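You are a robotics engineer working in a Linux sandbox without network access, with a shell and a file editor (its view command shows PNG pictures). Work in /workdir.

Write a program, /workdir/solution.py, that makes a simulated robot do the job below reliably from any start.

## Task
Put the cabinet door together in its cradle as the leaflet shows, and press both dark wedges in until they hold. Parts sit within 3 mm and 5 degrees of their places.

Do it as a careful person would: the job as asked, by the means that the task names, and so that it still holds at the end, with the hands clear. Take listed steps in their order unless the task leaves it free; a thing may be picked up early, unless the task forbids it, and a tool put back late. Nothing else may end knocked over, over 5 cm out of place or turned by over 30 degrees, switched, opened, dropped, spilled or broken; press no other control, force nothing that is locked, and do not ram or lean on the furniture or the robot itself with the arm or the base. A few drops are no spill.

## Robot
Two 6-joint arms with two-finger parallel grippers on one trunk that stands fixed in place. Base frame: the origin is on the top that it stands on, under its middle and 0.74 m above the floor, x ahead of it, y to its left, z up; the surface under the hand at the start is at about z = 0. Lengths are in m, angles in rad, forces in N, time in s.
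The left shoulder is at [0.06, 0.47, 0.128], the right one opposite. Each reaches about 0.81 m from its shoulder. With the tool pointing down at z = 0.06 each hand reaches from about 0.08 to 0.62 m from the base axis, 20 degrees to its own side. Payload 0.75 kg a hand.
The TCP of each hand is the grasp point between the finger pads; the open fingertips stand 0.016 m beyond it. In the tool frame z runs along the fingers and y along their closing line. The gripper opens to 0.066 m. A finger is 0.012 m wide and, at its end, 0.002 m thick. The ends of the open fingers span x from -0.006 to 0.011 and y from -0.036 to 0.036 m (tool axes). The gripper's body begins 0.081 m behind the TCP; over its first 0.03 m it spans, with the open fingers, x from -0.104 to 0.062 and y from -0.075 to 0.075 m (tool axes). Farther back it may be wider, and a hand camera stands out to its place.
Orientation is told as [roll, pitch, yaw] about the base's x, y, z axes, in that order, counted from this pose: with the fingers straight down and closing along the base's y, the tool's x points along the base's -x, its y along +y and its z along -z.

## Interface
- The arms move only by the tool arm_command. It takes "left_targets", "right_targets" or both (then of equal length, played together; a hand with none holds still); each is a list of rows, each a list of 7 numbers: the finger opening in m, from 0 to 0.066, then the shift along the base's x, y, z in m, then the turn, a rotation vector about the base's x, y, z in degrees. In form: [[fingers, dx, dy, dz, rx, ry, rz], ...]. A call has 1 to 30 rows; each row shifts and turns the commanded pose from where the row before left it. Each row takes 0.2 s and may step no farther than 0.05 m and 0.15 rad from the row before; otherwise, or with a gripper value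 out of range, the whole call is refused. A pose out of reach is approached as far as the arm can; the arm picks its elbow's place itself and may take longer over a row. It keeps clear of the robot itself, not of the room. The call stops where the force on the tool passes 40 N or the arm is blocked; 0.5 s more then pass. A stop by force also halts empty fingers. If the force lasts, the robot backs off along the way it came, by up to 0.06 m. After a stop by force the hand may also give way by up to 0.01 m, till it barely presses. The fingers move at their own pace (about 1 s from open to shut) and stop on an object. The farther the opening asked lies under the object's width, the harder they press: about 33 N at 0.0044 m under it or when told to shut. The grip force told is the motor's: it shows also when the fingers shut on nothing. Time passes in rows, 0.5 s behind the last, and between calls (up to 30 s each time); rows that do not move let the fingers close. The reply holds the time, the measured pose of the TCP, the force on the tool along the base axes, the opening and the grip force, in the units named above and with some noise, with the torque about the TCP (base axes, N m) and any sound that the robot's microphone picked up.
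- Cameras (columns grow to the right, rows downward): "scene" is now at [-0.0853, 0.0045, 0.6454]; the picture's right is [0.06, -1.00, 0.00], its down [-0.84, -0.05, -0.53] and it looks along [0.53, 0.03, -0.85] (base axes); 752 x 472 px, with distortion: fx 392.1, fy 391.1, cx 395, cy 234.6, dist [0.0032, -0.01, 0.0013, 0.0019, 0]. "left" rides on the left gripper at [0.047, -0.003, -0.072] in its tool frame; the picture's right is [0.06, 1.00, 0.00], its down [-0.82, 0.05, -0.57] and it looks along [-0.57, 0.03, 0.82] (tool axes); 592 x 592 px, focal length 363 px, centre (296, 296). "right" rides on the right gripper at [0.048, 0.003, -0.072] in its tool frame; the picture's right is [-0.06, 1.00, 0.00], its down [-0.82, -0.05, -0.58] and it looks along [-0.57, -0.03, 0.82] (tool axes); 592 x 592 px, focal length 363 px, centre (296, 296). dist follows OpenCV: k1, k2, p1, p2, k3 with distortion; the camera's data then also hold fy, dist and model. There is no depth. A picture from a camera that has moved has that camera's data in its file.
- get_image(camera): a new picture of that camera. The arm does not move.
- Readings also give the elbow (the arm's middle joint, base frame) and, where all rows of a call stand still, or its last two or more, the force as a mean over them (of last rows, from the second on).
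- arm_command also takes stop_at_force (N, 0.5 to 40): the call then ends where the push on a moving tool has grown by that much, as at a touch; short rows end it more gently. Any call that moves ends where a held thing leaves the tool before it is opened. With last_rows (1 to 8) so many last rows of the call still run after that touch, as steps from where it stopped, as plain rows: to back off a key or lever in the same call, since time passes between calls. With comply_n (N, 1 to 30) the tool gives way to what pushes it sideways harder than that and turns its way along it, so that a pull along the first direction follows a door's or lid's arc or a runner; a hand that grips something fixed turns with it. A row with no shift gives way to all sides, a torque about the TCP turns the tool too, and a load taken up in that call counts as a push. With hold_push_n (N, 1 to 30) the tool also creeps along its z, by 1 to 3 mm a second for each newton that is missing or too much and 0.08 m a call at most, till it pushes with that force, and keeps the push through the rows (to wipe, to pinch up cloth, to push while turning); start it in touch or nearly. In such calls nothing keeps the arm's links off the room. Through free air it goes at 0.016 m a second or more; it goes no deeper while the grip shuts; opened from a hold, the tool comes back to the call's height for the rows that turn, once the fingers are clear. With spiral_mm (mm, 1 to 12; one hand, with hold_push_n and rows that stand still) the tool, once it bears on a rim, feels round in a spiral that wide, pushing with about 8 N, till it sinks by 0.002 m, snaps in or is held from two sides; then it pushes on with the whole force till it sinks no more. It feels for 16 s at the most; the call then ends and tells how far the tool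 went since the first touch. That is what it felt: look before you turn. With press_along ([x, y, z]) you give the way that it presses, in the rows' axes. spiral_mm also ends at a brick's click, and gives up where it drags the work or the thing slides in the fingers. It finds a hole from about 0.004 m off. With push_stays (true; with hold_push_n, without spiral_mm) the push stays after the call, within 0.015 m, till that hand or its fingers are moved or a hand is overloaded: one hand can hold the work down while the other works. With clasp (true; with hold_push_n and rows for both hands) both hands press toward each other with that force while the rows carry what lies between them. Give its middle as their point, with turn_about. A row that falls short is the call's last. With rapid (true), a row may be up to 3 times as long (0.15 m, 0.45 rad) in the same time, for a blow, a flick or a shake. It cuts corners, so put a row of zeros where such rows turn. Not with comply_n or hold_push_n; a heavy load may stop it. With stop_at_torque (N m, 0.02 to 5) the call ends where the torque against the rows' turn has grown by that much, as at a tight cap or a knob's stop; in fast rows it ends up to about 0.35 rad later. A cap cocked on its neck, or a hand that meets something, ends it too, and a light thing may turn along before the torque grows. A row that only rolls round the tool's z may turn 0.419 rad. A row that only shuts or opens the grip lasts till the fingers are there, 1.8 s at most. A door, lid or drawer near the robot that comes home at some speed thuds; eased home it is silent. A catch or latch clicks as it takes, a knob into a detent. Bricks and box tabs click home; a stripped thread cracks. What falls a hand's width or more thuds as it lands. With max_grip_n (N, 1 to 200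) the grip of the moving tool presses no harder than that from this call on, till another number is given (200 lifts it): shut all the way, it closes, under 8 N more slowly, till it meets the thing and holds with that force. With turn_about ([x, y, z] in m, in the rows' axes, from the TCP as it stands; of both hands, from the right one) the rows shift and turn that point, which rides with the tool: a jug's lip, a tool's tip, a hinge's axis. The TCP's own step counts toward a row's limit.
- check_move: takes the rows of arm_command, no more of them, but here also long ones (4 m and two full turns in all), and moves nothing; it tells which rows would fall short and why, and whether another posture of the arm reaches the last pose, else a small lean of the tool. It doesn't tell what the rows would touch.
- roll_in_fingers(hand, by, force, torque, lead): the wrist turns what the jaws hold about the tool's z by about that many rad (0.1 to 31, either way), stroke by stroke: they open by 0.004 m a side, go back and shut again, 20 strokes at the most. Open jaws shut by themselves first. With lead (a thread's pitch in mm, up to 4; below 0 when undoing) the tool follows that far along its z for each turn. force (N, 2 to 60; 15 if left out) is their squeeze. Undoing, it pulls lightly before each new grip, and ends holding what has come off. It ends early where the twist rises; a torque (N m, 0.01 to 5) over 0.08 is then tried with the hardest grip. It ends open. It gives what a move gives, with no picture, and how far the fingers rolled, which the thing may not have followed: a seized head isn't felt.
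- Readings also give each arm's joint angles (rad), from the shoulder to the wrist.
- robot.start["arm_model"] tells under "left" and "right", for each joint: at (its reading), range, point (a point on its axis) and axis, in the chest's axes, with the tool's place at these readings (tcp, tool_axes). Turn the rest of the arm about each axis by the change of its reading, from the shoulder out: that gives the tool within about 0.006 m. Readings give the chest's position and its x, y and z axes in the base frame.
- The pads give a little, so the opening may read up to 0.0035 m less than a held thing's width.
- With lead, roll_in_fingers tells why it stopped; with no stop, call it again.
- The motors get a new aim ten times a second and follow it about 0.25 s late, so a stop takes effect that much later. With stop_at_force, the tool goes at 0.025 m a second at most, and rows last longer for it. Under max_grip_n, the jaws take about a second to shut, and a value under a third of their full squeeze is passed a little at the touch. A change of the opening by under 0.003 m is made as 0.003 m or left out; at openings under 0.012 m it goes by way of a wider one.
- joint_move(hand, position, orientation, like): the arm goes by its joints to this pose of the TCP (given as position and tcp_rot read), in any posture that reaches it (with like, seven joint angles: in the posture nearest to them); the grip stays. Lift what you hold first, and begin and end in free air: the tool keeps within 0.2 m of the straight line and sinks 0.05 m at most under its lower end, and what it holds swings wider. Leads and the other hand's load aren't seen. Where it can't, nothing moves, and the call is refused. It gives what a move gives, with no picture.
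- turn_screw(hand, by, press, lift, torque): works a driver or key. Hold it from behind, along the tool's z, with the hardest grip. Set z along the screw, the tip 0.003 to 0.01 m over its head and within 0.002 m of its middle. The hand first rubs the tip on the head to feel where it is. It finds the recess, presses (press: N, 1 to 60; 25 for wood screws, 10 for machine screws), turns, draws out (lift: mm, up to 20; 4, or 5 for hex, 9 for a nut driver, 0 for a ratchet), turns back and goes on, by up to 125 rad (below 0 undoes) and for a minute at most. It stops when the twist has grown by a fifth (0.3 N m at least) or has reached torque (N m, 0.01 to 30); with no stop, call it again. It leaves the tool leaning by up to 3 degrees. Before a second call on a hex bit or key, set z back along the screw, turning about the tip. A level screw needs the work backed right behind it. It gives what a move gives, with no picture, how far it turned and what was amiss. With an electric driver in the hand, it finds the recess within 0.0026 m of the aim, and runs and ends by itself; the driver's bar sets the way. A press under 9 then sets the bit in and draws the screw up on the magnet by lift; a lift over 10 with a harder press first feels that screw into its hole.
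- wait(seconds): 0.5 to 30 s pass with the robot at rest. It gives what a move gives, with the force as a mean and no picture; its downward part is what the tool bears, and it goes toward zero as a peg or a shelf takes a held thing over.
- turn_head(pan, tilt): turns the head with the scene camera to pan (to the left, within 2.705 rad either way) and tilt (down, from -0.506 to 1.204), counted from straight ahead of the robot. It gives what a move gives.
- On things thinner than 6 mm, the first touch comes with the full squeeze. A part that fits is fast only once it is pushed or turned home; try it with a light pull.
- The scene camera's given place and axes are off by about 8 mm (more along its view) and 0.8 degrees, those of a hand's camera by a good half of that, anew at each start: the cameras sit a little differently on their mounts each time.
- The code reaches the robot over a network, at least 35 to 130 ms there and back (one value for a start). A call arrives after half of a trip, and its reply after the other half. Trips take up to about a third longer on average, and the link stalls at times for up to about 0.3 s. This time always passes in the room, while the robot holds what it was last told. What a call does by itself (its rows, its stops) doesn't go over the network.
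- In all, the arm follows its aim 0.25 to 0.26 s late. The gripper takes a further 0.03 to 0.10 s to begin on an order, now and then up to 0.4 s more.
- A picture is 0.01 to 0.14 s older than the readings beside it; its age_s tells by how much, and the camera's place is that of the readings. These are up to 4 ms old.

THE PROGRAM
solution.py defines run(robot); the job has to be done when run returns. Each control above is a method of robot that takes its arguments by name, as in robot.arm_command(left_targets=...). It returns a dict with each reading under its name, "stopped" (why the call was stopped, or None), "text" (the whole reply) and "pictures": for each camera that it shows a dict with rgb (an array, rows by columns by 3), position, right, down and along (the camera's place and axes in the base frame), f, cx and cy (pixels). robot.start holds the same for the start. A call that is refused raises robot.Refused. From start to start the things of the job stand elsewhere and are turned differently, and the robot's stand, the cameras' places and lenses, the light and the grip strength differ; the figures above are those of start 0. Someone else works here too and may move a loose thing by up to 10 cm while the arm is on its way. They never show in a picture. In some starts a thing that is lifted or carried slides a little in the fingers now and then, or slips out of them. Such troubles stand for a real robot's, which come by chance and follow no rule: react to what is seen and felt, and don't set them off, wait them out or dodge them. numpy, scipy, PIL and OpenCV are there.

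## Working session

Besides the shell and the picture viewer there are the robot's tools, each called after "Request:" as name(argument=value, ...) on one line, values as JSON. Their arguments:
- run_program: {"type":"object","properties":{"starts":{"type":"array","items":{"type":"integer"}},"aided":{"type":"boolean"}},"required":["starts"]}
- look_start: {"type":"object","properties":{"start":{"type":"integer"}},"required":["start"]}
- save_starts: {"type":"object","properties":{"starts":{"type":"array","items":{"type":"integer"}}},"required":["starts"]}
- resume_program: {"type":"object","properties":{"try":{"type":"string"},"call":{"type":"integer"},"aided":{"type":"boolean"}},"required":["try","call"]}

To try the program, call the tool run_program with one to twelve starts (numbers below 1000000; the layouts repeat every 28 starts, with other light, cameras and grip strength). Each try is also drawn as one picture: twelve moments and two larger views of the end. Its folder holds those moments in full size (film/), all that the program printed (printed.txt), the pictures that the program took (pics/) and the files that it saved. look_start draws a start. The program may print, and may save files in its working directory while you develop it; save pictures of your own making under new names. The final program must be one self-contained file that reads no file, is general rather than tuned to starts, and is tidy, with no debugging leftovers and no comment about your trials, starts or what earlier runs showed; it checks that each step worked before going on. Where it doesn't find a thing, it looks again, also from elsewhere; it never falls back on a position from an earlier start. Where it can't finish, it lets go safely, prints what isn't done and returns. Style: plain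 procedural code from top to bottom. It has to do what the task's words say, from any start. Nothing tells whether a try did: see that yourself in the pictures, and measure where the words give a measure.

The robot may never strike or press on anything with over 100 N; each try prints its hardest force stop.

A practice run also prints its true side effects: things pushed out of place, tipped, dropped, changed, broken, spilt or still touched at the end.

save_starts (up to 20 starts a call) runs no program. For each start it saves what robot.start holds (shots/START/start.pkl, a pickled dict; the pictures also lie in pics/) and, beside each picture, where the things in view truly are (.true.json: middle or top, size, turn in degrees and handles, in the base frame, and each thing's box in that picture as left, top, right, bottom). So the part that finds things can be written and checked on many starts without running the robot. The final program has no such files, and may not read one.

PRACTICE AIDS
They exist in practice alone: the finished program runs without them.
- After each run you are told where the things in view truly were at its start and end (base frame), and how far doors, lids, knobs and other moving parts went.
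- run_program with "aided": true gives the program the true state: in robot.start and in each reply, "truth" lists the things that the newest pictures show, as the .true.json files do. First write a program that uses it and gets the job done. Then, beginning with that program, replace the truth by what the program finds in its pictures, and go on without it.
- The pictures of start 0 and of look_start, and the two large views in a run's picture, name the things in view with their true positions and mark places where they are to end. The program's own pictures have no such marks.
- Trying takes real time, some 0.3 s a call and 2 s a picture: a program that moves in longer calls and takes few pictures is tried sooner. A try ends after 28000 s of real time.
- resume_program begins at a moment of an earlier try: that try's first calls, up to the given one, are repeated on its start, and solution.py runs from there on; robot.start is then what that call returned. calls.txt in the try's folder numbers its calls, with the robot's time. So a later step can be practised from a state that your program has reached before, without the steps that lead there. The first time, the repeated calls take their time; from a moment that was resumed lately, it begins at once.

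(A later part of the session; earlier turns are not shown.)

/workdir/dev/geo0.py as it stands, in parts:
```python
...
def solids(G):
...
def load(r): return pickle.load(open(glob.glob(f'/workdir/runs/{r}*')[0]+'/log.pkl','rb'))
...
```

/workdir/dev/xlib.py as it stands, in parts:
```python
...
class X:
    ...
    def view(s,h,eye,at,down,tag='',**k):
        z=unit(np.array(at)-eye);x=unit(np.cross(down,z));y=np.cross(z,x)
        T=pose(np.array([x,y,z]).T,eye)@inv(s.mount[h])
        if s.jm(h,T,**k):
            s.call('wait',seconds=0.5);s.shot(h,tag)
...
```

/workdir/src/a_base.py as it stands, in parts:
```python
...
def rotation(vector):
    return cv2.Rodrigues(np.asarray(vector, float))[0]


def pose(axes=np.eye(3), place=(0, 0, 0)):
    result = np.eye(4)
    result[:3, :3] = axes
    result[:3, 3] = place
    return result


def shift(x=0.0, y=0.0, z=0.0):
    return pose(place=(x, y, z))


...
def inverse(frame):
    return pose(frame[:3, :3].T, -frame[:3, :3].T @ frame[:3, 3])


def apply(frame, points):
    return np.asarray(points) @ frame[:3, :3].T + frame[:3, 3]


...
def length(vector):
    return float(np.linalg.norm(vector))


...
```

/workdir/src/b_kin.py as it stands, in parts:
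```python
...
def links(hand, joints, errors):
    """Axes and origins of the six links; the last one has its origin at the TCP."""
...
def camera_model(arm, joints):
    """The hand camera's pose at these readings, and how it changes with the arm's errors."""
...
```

View /workdir/v/a.png

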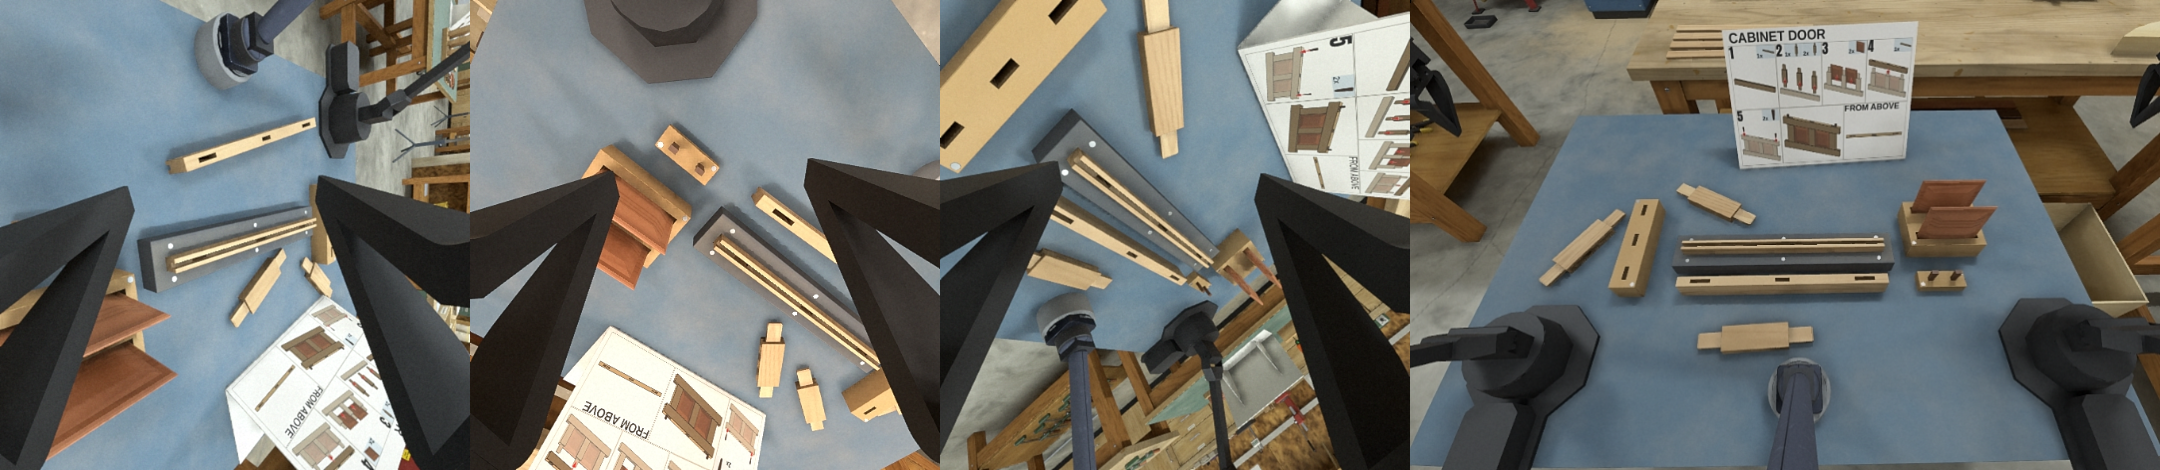

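```bash
cd /workdir/src && cat > c_shapes.py <<'E'
# ---------------------------------------------------------------- shapes

UNKNOWN, TABLE, GREY, WOOD, RED, BROWN, WHITE, PAPER, ROBOT = range(9)
TABLE_AREA = np.array([[-0.08, -0.60], [0.76, 0.60]])

PITCH = 0.15            # from one mortise to the next
STILE_TOP = 0.057       # of the lower stile
RAIL_BODY, RAIL_END = 0.06, 0.104
RAIL_HEIGHT = STILE_TOP + RAIL_BODY
PANEL_HEIGHT = 0.116
UPPER_HEIGHT = RAIL_HEIGHT + RAIL_BODY + 0.0225
DOOR_TOP = UPPER_HEIGHT + 0.0225
WEDGE_END = 0.024
RAILS = ("rail", "end rail", "middle rail")


def box(x0, x1, y0, y1, z0, z1):
    """Corners of a box given in millimetres."""
    return np.unique([[x, y, z] for x in (x0, x1) for y in (y0, y1) for z in (z0, z1)], axis=0) / 1000


def block(x, y, z0, z1):
    return box(-x, x, -y, y, z0, z1)


def slotted(x, y, z0, z1, slot, ends, floor=None):
    """A bar along y with slots through it, between pairs of ends, and perhaps a groove."""
    ends = [-y, *ends, y]
    return ([box(-x, -slot, -y, y, z0, z1), box(slot, x, -y, y, z0, z1)]
            + [box(-slot, slot, a, b, *(floor or (z0, z1))) for a, b in zip(ends[::2], ends[1::2])])


def drum(radius, z0, z1, x=0.0):
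    angles = (np.arange(8) + 0.5) * np.pi / 4
    return np.array([[x + radius * np.cos(a), radius * np.sin(a), z]
                     for a in angles for z in (z0, z1)]) / 1000


def solid_of(solids, material, dots=()):
    """What the ray caster needs of a union of convex solids."""
    planes = [np.unique(np.round(ConvexHull(solid).equations, 6) + 0.0, axis=0) for solid in solids]
    most = max(map(len, planes))
    corners = np.vstack(solids)
    return {"solids": solids, "material": material, "dots": np.reshape(dots, (-1, 3)) / 1000,
            "planes": np.array([np.vstack([p] + [p[:1]] * (most - len(p))) for p in planes]),
            "low": corners.min(0), "high": corners.max(0),
            "boxes": np.array([[solid.min(0), solid.max(0)] for solid in solids])}


def within(shape, points, margin=0.0):
    planes = shape["planes"]
    return ((np.einsum("sfk,pk->psf", planes[..., :3], points) + planes[..., 3]).max(2) < margin).any(1)


def shape_of(solids, material, dots=()):
    """A solid with points along its edges, for fitting, and over its skin, for finding."""
    shape = solid_of(solids, material, dots)
    points, ways = [], []
    for solid, planes in zip(solids, shape["planes"]):
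        planes = np.unique(planes, axis=0)
        on = np.abs(solid @ planes[:, :3].T + planes[:, 3]) < 3e-6
        for i, j in zip(*np.triu_indices(len(solid), 1)):
            span = length(solid[i] - solid[j])
            if (on[i] & on[j]).sum() >= 2 and span > 0.003:
                count = max(2, round(min(span, np.sqrt(span * 0.03)) / 0.002))
                steps = 0.0008 + (span - 0.0016) * (np.arange(count) + 0.5) / count
                way = (solid[i] - solid[j]) / span
                points.append(solid[j] + steps[:, None] * way)
                ways.append(np.tile(way, (count, 1)))
    points, ways = np.vstack(points), np.vstack(ways)
    across = np.cross(ways, [0.53, 0.31, 0.79])
    across /= np.linalg.norm(across, axis=1)[:, None]
    buried = sum(within(shape, points + 1e-4 * (np.cos(a) * across + np.sin(a) * np.cross(ways, across)))
                 for a in (np.arange(48) + 0.37) * np.pi / 24)
    true_edge = (np.abs(buried - 24) > 1.5) & (buried < 47)
    ring = np.array([[np.cos(a), np.sin(a), 0] for a in np.arange(10) * np.pi / 5])
    shape["points"] = np.vstack([points[true_edge]] + [dot + 0.0038 * ring for dot in shape["dots"]])
    shape["ways"] = np.vstack([ways[true_edge]] + [np.cross([0, 0, 1], ring)] * len(shape["dots"]))
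    cloud = np.random.default_rng(0).uniform(shape["low"] - 0.008, shape["high"] + 0.008, (12000, 3))
    shape["skin"] = cloud[within(shape, cloud) & ~within(shape, cloud, -0.004)][:120]
    shape["halo"] = cloud[within(shape, cloud, 0.008) & ~within(shape, cloud, 0.004)][:120]
    return shape


def rail_solids(core):
    """A rail whose wood between the two lips spans core; the rest is groove."""
    tenons = [np.vstack([block(3.75, 13.5, 60 * end, 101.2 * end), block(1.85, 11.6, 104 * end, 104 * end)])
              for end in (-1, 1)]
    lips = [box(4 * face, 10 * face, -22.5, 22.5, -60, 60) for face in (-1, 1)]
    return lips + [box(-4, 4, *core, -60, 60)] + tenons


def make_shapes():
    mortises = [middle + side for middle in (-150, 0, 150) for side in (-13.75, 13.75)]
    cradle = [box(-36, -10, -220, 220, 0, 36), box(10, 36, -220, 220, 0, 36), block(10, 200, 0, 12),
              box(-10, 10, 200, 220, 0, 36), box(-10, 10, -220, -200, 0, 36)]
    rail_rack = slotted(25, 105, 0, 46.4, 4.1, [m + s for m in (-75, 0, 75) for s in (-14, 14)])
    panel_rack = slotted(75, 55, 0, 49, 61, [-40.3, -23.7, 23.7, 40.3])
    panel = [np.vstack([block(3.4, 56.5, -64, 64), block(0.6, 60.5, -68, 68)]),
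             np.vstack([block(3.4, 49.2, -56.7, 56.7), block(8, 32.5, -40, 40)])]
    leaflet = np.vstack([block(96, 210, 0, 0), box(60, 66, -210, 210, 265, 265)])
    return {
        "cradle": shape_of(cradle, GREY, [(x, y, 36) for x in (-24, 24) for y in (-190, 0, 190)]),
        "lower stile": shape_of(slotted(10, 200, 12, 57, 4, mortises, (12, 48)), WOOD),
        "rail rack": shape_of([solid[:, [1, 0, 2]] for solid in rail_rack], WOOD),
        "panel rack": shape_of([solid[:, [1, 0, 2]] for solid in panel_rack], WOOD),
        "wedge block": shape_of([block(17, 45, 0, 21)], WOOD),
        "leaflet": shape_of([leaflet], PAPER),
        "rail": shape_of(rail_solids((-22.5, 22.5)), WOOD),
        "end rail": shape_of(rail_solids((-22.5, 13.5)), WOOD),
        "middle rail": shape_of(rail_solids((-13.5, 13.5)), WOOD),
        "panel": shape_of(panel, RED),
        "upper stile": shape_of(slotted(10, 200, -22.5, 22.5, 4, [-174.3, *mortises[1:5], 174.3],
                                        (-13.5, 22.5)), WOOD),
        "wedge": shape_of([np.vstack([block(3.7, 6, 24, 24), block(3.7, 3, -24, -24)])], BROWN),
        "finger": solid_of([np.vstack([box(2, 8, -0.5, 3, 17, 17), box(-27, 29, 3, 26, -45, -53),
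                                       box(-21, 22, 4, 26, -76, -76)])], ROBOT),
        "gripper": solid_of([box(-22, 23, -76, 76, -101, -74), box(-39, 23, -20, 20, -136, -74),
                             box(39, 63, -11, 11, -93, -72), box(-130, -39, -24, 28, -140, -92)], ROBOT),
        "wrist": solid_of([block(26, 28, -25, 66)], ROBOT),
        "forearm": solid_of([block(30, 45, -35, 90), block(20, 22, 90, 190), block(27, 35, 190, 320)], ROBOT),
        "upper arm": solid_of([block(32, 55, -35, 70), block(20, 22, 70, 310),
                               box(-20, 90, -45, 45, 268, 332)], ROBOT),
        "arm base": solid_of([drum(112, 0, 12), drum(62, 0, 150), box(-230, 0, -60, 60, 0, 70)], ROBOT),
        "pole": solid_of([drum(50, 0, 45), block(35, 30, 45, 130),
                          np.vstack([block(22, 20, 130, 130), box(-125, -75, -20, 20, 600, 600)])], ROBOT),
    }


SHAPES = make_shapes()

# Where the racks stand beside the cradle, and where they hold the panels and wedges.
JIG = {"cradle": (0, 0), "lower stile": (0, 0), "rail rack": (0.02, 0.30),
       "panel rack": (0.05, -0.33), "wedge block": (-0.065, -0.31)}
STOCK = {"panel 1": ("panel rack", (-0.031, 0, 0.074)), "panel 2": ("panel rack", (0.033, 0, 0.074)),
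         "wedge 1": ("wedge block", (0, 0.022, 0.028)), "wedge 2": ("wedge block", (0, -0.022, 0.028))}
STANDS = [(SHAPES["pole"], pose())] + [(SHAPES["arm base"], shift(*SHOULDER[hand][:2])) for hand in HANDS]


def arm_bodies(arm):
    """The arm as it stands now, as shapes with their poses."""
    axes, origins = links(arm["hand"], arm["joints"], arm["errors"])
    tool = pose(axes[5], origins[5])
    mirror = np.diag([1.0, -1.0, 1.0, 1.0])
    finger = shift(y=arm["width"] / 2)
    return [(SHAPES["finger"], tool @ finger), (SHAPES["finger"], tool @ mirror @ finger),
            (SHAPES["gripper"], tool), (SHAPES["wrist"], pose(axes[4], origins[4])),
            (SHAPES["forearm"], pose(axes[2], origins[2])), (SHAPES["upper arm"], pose(axes[1], origins[1]))]


E
cd ../dev && cat > lib.py <<'E'
import sys,pickle,glob,json,time,os
SRC=sorted(glob.glob('/workdir/src/[a-z]_*.py'))
for f in SRC: exec(compile(open(f).read(),f,'exec'),globals())
np.set_printoptions(precision=3,suppress=True,linewidth=200)
def grid(ims,cols,path='/workdir/v/a.png',scale=1):
    h=max(i.shape[0] for i in ims);w=max(i.shape[1] for i in ims);rows=(len(ims)+cols-1)//cols
    o=np.zeros((rows*h,cols*w,3),np.uint8)
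    for k,i in enumerate(ims): o[k//cols*h:k//cols*h+i.shape[0],k%cols*w:k%cols*w+i.shape[1]]=i
    cv2.imwrite(path,cv2.resize(o,None,fx=scale,fy=scale,interpolation=cv2.INTER_AREA)[...,::-1])
def truth_of(st): return json.load(open(f'/workdir/shots/{st}/pics/000_scene.true.json'))['things']
def cradle_of(truth):
    low=[t for t in truth if t['name']=='lower stile']
    c=low[0]['centre'] if low else np.round(np.mean([t['centre'] for t in truth if 'panel' in t['name']],0)-[.051,-.33,0],3)
    return shift(c[0],c[1])
def true_bodies(truth):
    C=cradle_of(truth);b={k:(SHAPES[k],C@shift(*v)) for k,v in JIG.items()}
    for i,t in enumerate(truth):
        k={'upper stile':'upper stile','end rail':'rail','middle rail':'rail','raised panel':'panel','dark wedge':'wedge','door leaflet':'leaflet'}.get(t['name'])
        R=rotation([0,0,np.radians(t['yaw']+90)])@rotation([0,np.radians(t['tilt'] if t['tilt']>5 else 0),0]);c=list(t['centre'])
        if k=='leaflet': c[2]=0
        if k: b[k+str(i)]=(SHAPES[k],pose(R,c))
    return b
def outline(im,C,f,c,bodies,col=(0,255,0)):
    for sh,T in bodies:
        for s in sh['solids']:
            X=apply(inverse(C)@T,s)
            if (X[:,2]<.005).any(): continue
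            cv2.polylines(im,[cv2.convexHull(np.clip((X[:,:2]/X[:,2:]*f+c),-3000,3000).astype(np.int32))],True,col,1)
    return im
E
cat > /tmp/t.py <<'E'
exec(open('/workdir/dev/lib.py').read())
out=pickle.load(open('/workdir/dev/cal1.pkl','rb'));arms=pickle.load(open('/workdir/dev/arms.pkl','rb'));ims=[]
for run,st,i in(('009',1,17),('009',6,27),('009',20,2),('010',1,5),('010',1,3),('010',1,9),):
    p=pickle.load(open(f'/workdir/runs/{run}_start{st}/log.pkl','rb'))[i];b=STANDS+[v for k,v in true_bodies(truth_of(st)).items() if 'leaf' in k]
    A={h:dict(arms[st,h,15],joints=np.delete(p['r'][h+'_joint angles'],2),width=p['r'][h+'_width']) for h in HANDS}
    for h in HANDS: b=b+arm_bodies(A[h])
    C=out[st][0]['pose'] if p['cam']=='scene' else camera_model(A[p['cam']],A[p['cam']]['joints'])[0]
    ims.append(outline((255*(p['rgb']/255.)**.7).astype(np.uint8),C,p['f'],np.array([p['cx'],p['cy']])-.5,b)[:,:640])
grid(ims,3)
E
time python3 /tmp/t.py
```

```text
real	0m1.747s
user	0m1.598s
sys	0m0.227s
```

View /workdir/v/a.png

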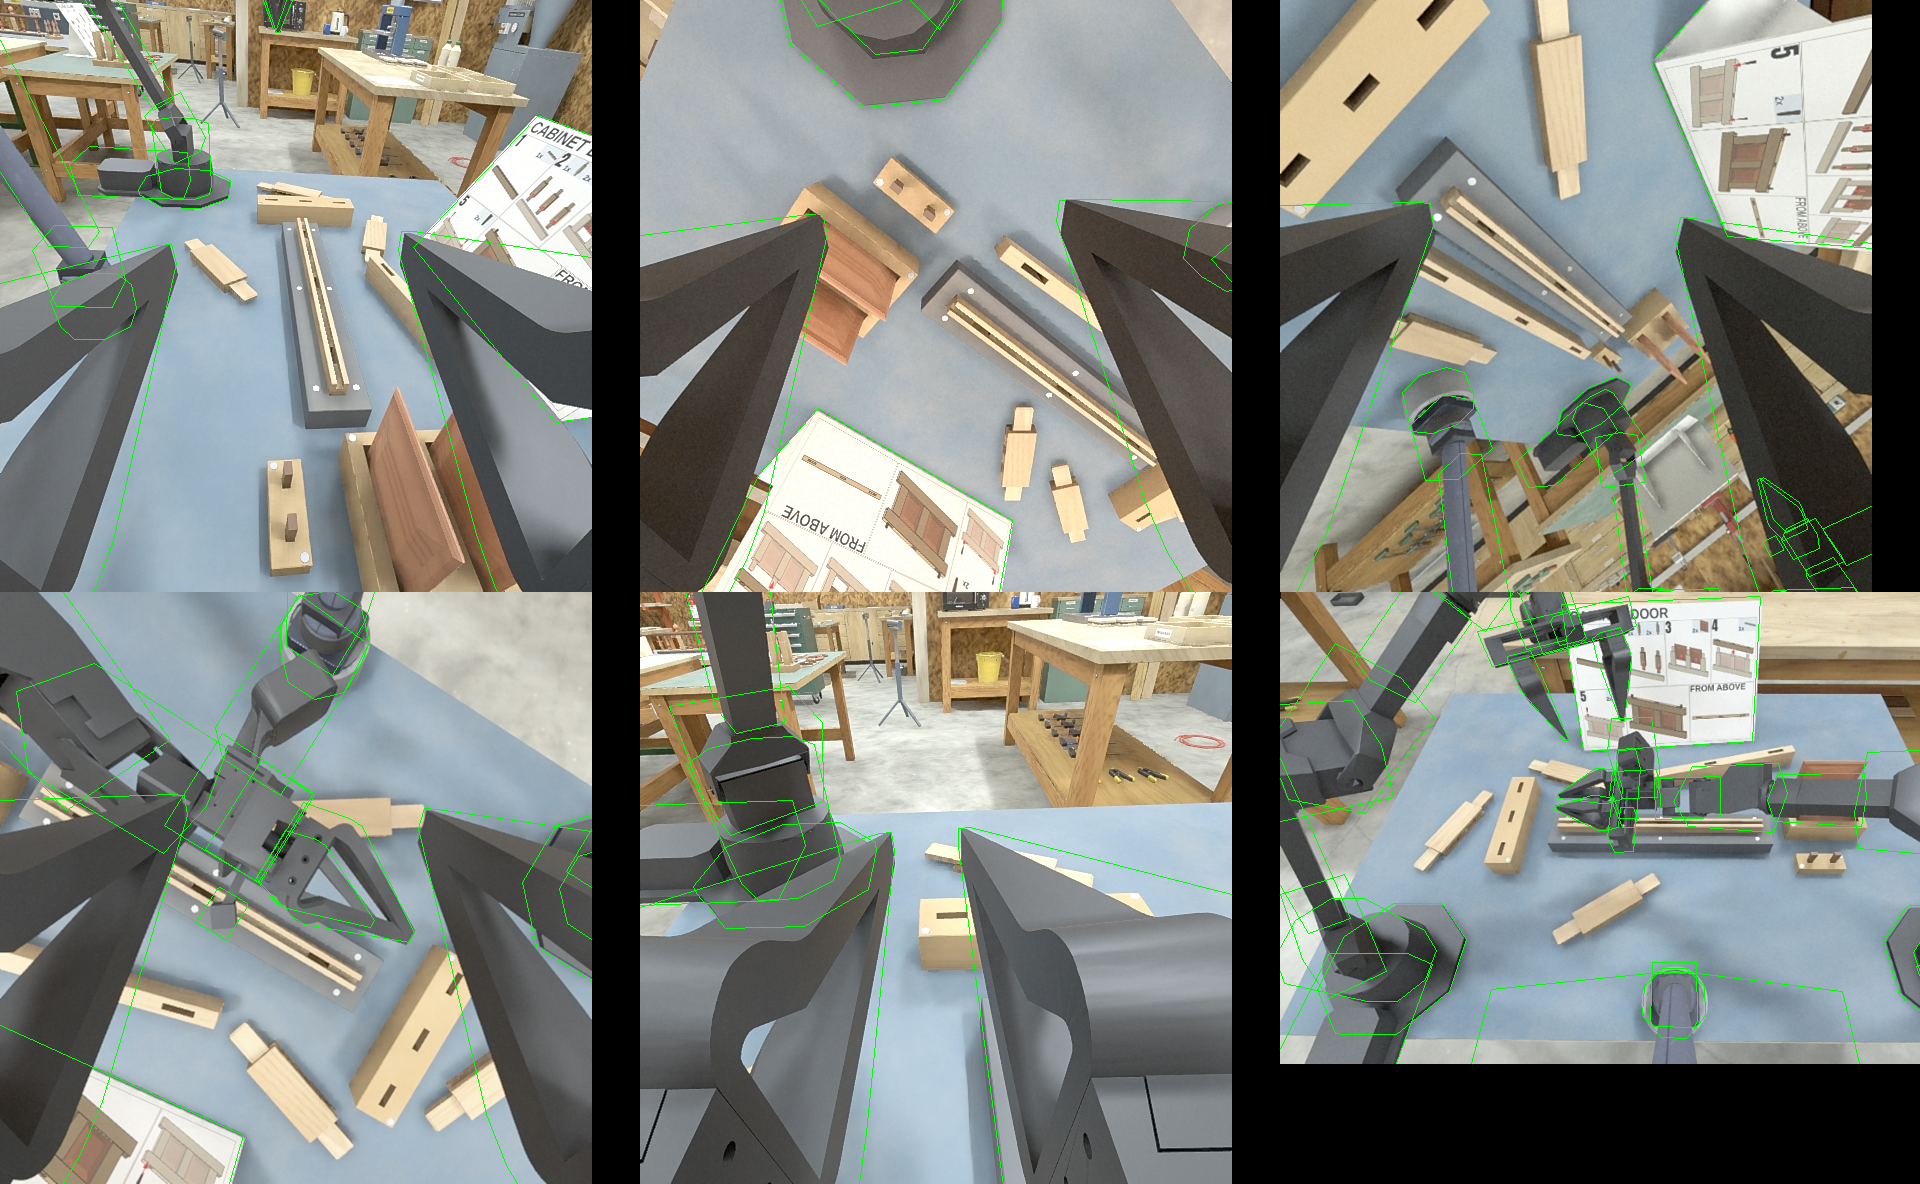

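```bash
cd /workdir/src && python3 - <<'E'
s=open('c_shapes.py').read()
s=s.replace("box(-125, -75, -20, 20, 600, 600)","box(-170, -120, -20, 20, 420, 420)").replace("box(-27, 29, 3, 26, -45, -53)","box(-26, 28, 4, 25, -46, -53)")
open('c_shapes.py','w').write(s)
E
cat > d_see.py <<'E'
# ---------------------------------------------------------------- pictures

def cast(bodies, eye, rays):
    """Depth, material, surface normal and body number of what each ray meets first."""
    depth = np.where(rays[:, 2] < -1e-6, -eye[2] / np.minimum(rays[:, 2], -1e-6), 9.0)
    ground = (eye + rays * depth[:, None])[:, :2]
    on_table = (depth < 5) & ((ground > TABLE_AREA[0]) & (ground < TABLE_AREA[1])).all(1)
    material = np.where(on_table, TABLE, UNKNOWN)
    normal = np.tile([0.0, 0.0, 1.0], (len(rays), 1))
    owner = np.full(len(rays), -1)
    for number, (shape, frame) in enumerate(bodies):
        start, ways = (eye - frame[:3, 3]) @ frame[:3, :3], rays @ frame[:3, :3] + 1e-12
        one, two = (shape["low"] - start) / ways, (shape["high"] - start) / ways
        near, far = np.minimum(one, two).max(1), np.maximum(one, two).min(1)
        met = np.nonzero((near <= far) & (far > 0) & (near < depth))[0]
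        if not len(met):
            continue
        planes = shape["planes"]
        slope = (ways[met] @ planes[..., :3].reshape(-1, 3).T).reshape(len(met), *planes.shape[:2])
        slope[np.abs(slope) < 1e-12] = 1e-12
        cuts = -(planes[..., :3] @ start + planes[..., 3]) / slope
        entries = np.where(slope < 0, cuts, -9)
        face, entry = entries.argmax(2), entries.max(2)
        entry[(entry > np.where(slope > 0, cuts, 9).min(2)) | (entry <= 0)] = 99
        solid = entry.argmin(1)
        rows = np.nonzero(entry.min(1) < depth[met])[0]
        met, solid = met[rows], solid[rows]
        depth[met], material[met], owner[met] = entry[rows, solid], shape["material"], number
        normal[met] = planes[solid, face[rows, solid], :3] @ frame[:3, :3].T
        for dot in shape["dots"]:
            material[met[np.linalg.norm(start + ways[met] * depth[met, None] - dot, axis=1) < 0.0038]] = WHITE
    return depth, material, normal, owner


def view_of(picture):
    """A picture without lens distortion, with its camera's told pose."""
    rgb, focus = picture["rgb"], picture["f"]
    centre = np.array([picture["cx"], picture["cy"]]) - 0.5
    if picture.get("dist") is not None:
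        lens = np.array([[focus, 0, centre[0]], [0, picture.get("fy", focus), centre[1]], [0, 0, 1]])
        ideal = np.array([[focus, 0, centre[0]], [0, focus, centre[1]], [0, 0, 1]])
        maps = cv2.initUndistortRectifyMap(lens, np.array(picture["dist"], float), None, ideal,
                                           rgb.shape[1::-1], cv2.CV_32FC1)
        rgb = cv2.remap(rgb, *maps, cv2.INTER_CUBIC, borderMode=cv2.BORDER_REPLICATE)
    u, _, v = np.linalg.svd(np.array([picture["right"], picture["down"], picture["along"]]).T)
    return {"image": cv2.GaussianBlur(rgb.astype(np.float32), (0, 0), 0.6), "focus": focus, "centre": centre,
            "size": np.array(rgb.shape[1::-1]), "pose": pose(u @ v, picture["position"]), "robot": []}


def project(view, points):
    seen = (points - view["pose"][:3, 3]) @ view["pose"][:3, :3]
    return seen[..., :2] / np.maximum(seen[..., 2:], 1e-4) * view["focus"] + view["centre"], seen[..., 2]


def rays_of(view, pixels):
    return np.c_[(pixels - view["centre"]) / view["focus"], np.ones(len(pixels))] @ view["pose"][:3, :3].T


def look_through(view, bodies, pixels):
    return cast(bodies + view["robot"], view["pose"][:3, 3], rays_of(view, pixels))


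def in_frame(view, pixels, depth):
    return (depth > 0.02) & ((pixels > 3) & (pixels < view["size"] - 4)).all(-1)


def colours_at(view, pixels):
    column, row = np.clip(np.round(pixels).astype(int), 0, view["size"] - 1).T
    return view["image"][row, column]


E
cd ../dev && cat > /tmp/t.py <<'E'
exec(open('/workdir/dev/lib.py').read())
out=pickle.load(open('/workdir/dev/cal1.pkl','rb'));arms=pickle.load(open('/workdir/dev/arms.pkl','rb'))
im=np.zeros((700,1400,3),np.uint8);cols={TABLE:(80,80,255),GREY:(128,128,128),WOOD:(255,255,0),RED:(255,0,0),BROWN:(0,255,0),PAPER:(255,255,255)}
rng=np.random.default_rng(0)
for st in out:
    L=pickle.load(open(f'/workdir/runs/009_start{st}/log.pkl','rb'));B=list(true_bodies(truth_of(st)).values());tabs={}
    for i in range(0,29,2):
        p=L[i];v=view_of(p);v['pose']=out[st][i]['pose']
        A={h:dict(arms[st,h,15],joints=np.delete(p['r'][h+'_joint angles'],2),width=p['r'][h+'_width']) for h in HANDS}
        v['robot']=STANDS+arm_bodies(A['left'])+arm_bodies(A['right'])
        px=rng.uniform(4,v['size']-5,(1500,2))
        px=np.vstack([px]+[project(v,apply(T,s['skin'][:40]))[0] for s,T in B]);px=px[in_frame(v,px,np.ones(len(px)))]
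        ms=[look_through(v,B,px+d)[1] for d in([0,0],[2,2],[-2,2],[2,-2],[-2,-2])];m=np.where((np.array(ms)==ms[0]).all(0),ms[0],0)
        c=np.log(colours_at(v,px)+4);t=np.median(c[m==TABLE],0);tabs.setdefault(p['cam'],[]).append(np.r_[t[0]-t[2],t[0]-t[1],np.exp(t.mean())]);c-=t
        for k,col in cols.items():
            for x in c[m==k][:60]:
                a,b,l=x[0]-x[2],x[0]-x[1],x.mean()
                cv2.circle(im,(int(100+a*300),int(600-b*450)),0,col,-1);cv2.circle(im,(int(800+a*300),int(250-l*200)),0,col,-1)
    print(st,{k:(np.mean(v,0).round(2),np.std(v,0).round(2)) for k,v in tabs.items()})
for a in np.arange(0,2,.2):
    cv2.putText(im,'%.1f'%a,(int(100+a*300),690),0,.4,(255,255,255));cv2.putText(im,'%.1f'%a,(int(800+a*300),690),0,.4,(255,255,255));cv2.putText(im,'%.1f'%a,(2,int(600-a*450)),0,.4,(255,255,255))
for a in np.arange(-2,1.3,.4): cv2.putText(im,'%.1f'%a,(700,int(250-a*200)),0,.4,(255,255,255))
grid([im],1)
E
time python3 /tmp/t.py
```

```text
1 {'scene': (array([ -0.31,  -0.19, 148.77], dtype=float32), array([0., 0., 0.], dtype=float32)), 'left': (array([ -0.25,  -0.15, 147.18], dtype=float32), array([0.01, 0.  , 4.85], dtype=float32)), 'right': (array([ -0.28,  -0.18, 169.36], dtype=float32), array([0.01, 0.01, 8.3 ], dtype=float32))}
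13 {'scene': (array([ -0.23,  -0.17, 139.6 ], dtype=float32), array([0., 0., 0.], dtype=float32)), 'left': (array([ -0.26,  -0.17, 143.19], dtype=float32), array([0.01, 0.  , 6.46], dtype=float32)), 'right': (array([ -0.28,  -0.18, 154.84], dtype=float32), array([ 0.02,  0.01, 10.77], dtype=float32))}
6 {'scene': (array([ -0.23,  -0.15, 139.13], dtype=float32), array([0., 0., 0.], dtype=float32)), 'left': (array([ -0.32,  -0.22, 141.55], dtype=float32), array([0.01, 0.  , 5.99], dtype=float32)), 'right': (array([ -0.07,  -0.05, 150.01], dtype=float32), array([0.01, 0.  , 5.19], dtype=float32))}
20 {'scene': (array([ -0.26,  -0.17, 117.5 ], dtype=float32), array([0., 0., 0.], dtype=float32)), 'left': (array([ -0.26,  -0.17, 134.06], dtype=float32), array([0.01, 0.01, 5.72], dtype=float32)), 'right': (array([ -0.21,  -0.15, 156.61], dtype=float32), array([0.01, 0.01, 7.01], dtype=float32))}
real	0m4.262s
user	0m4.214s
sys	0m0.225s
```

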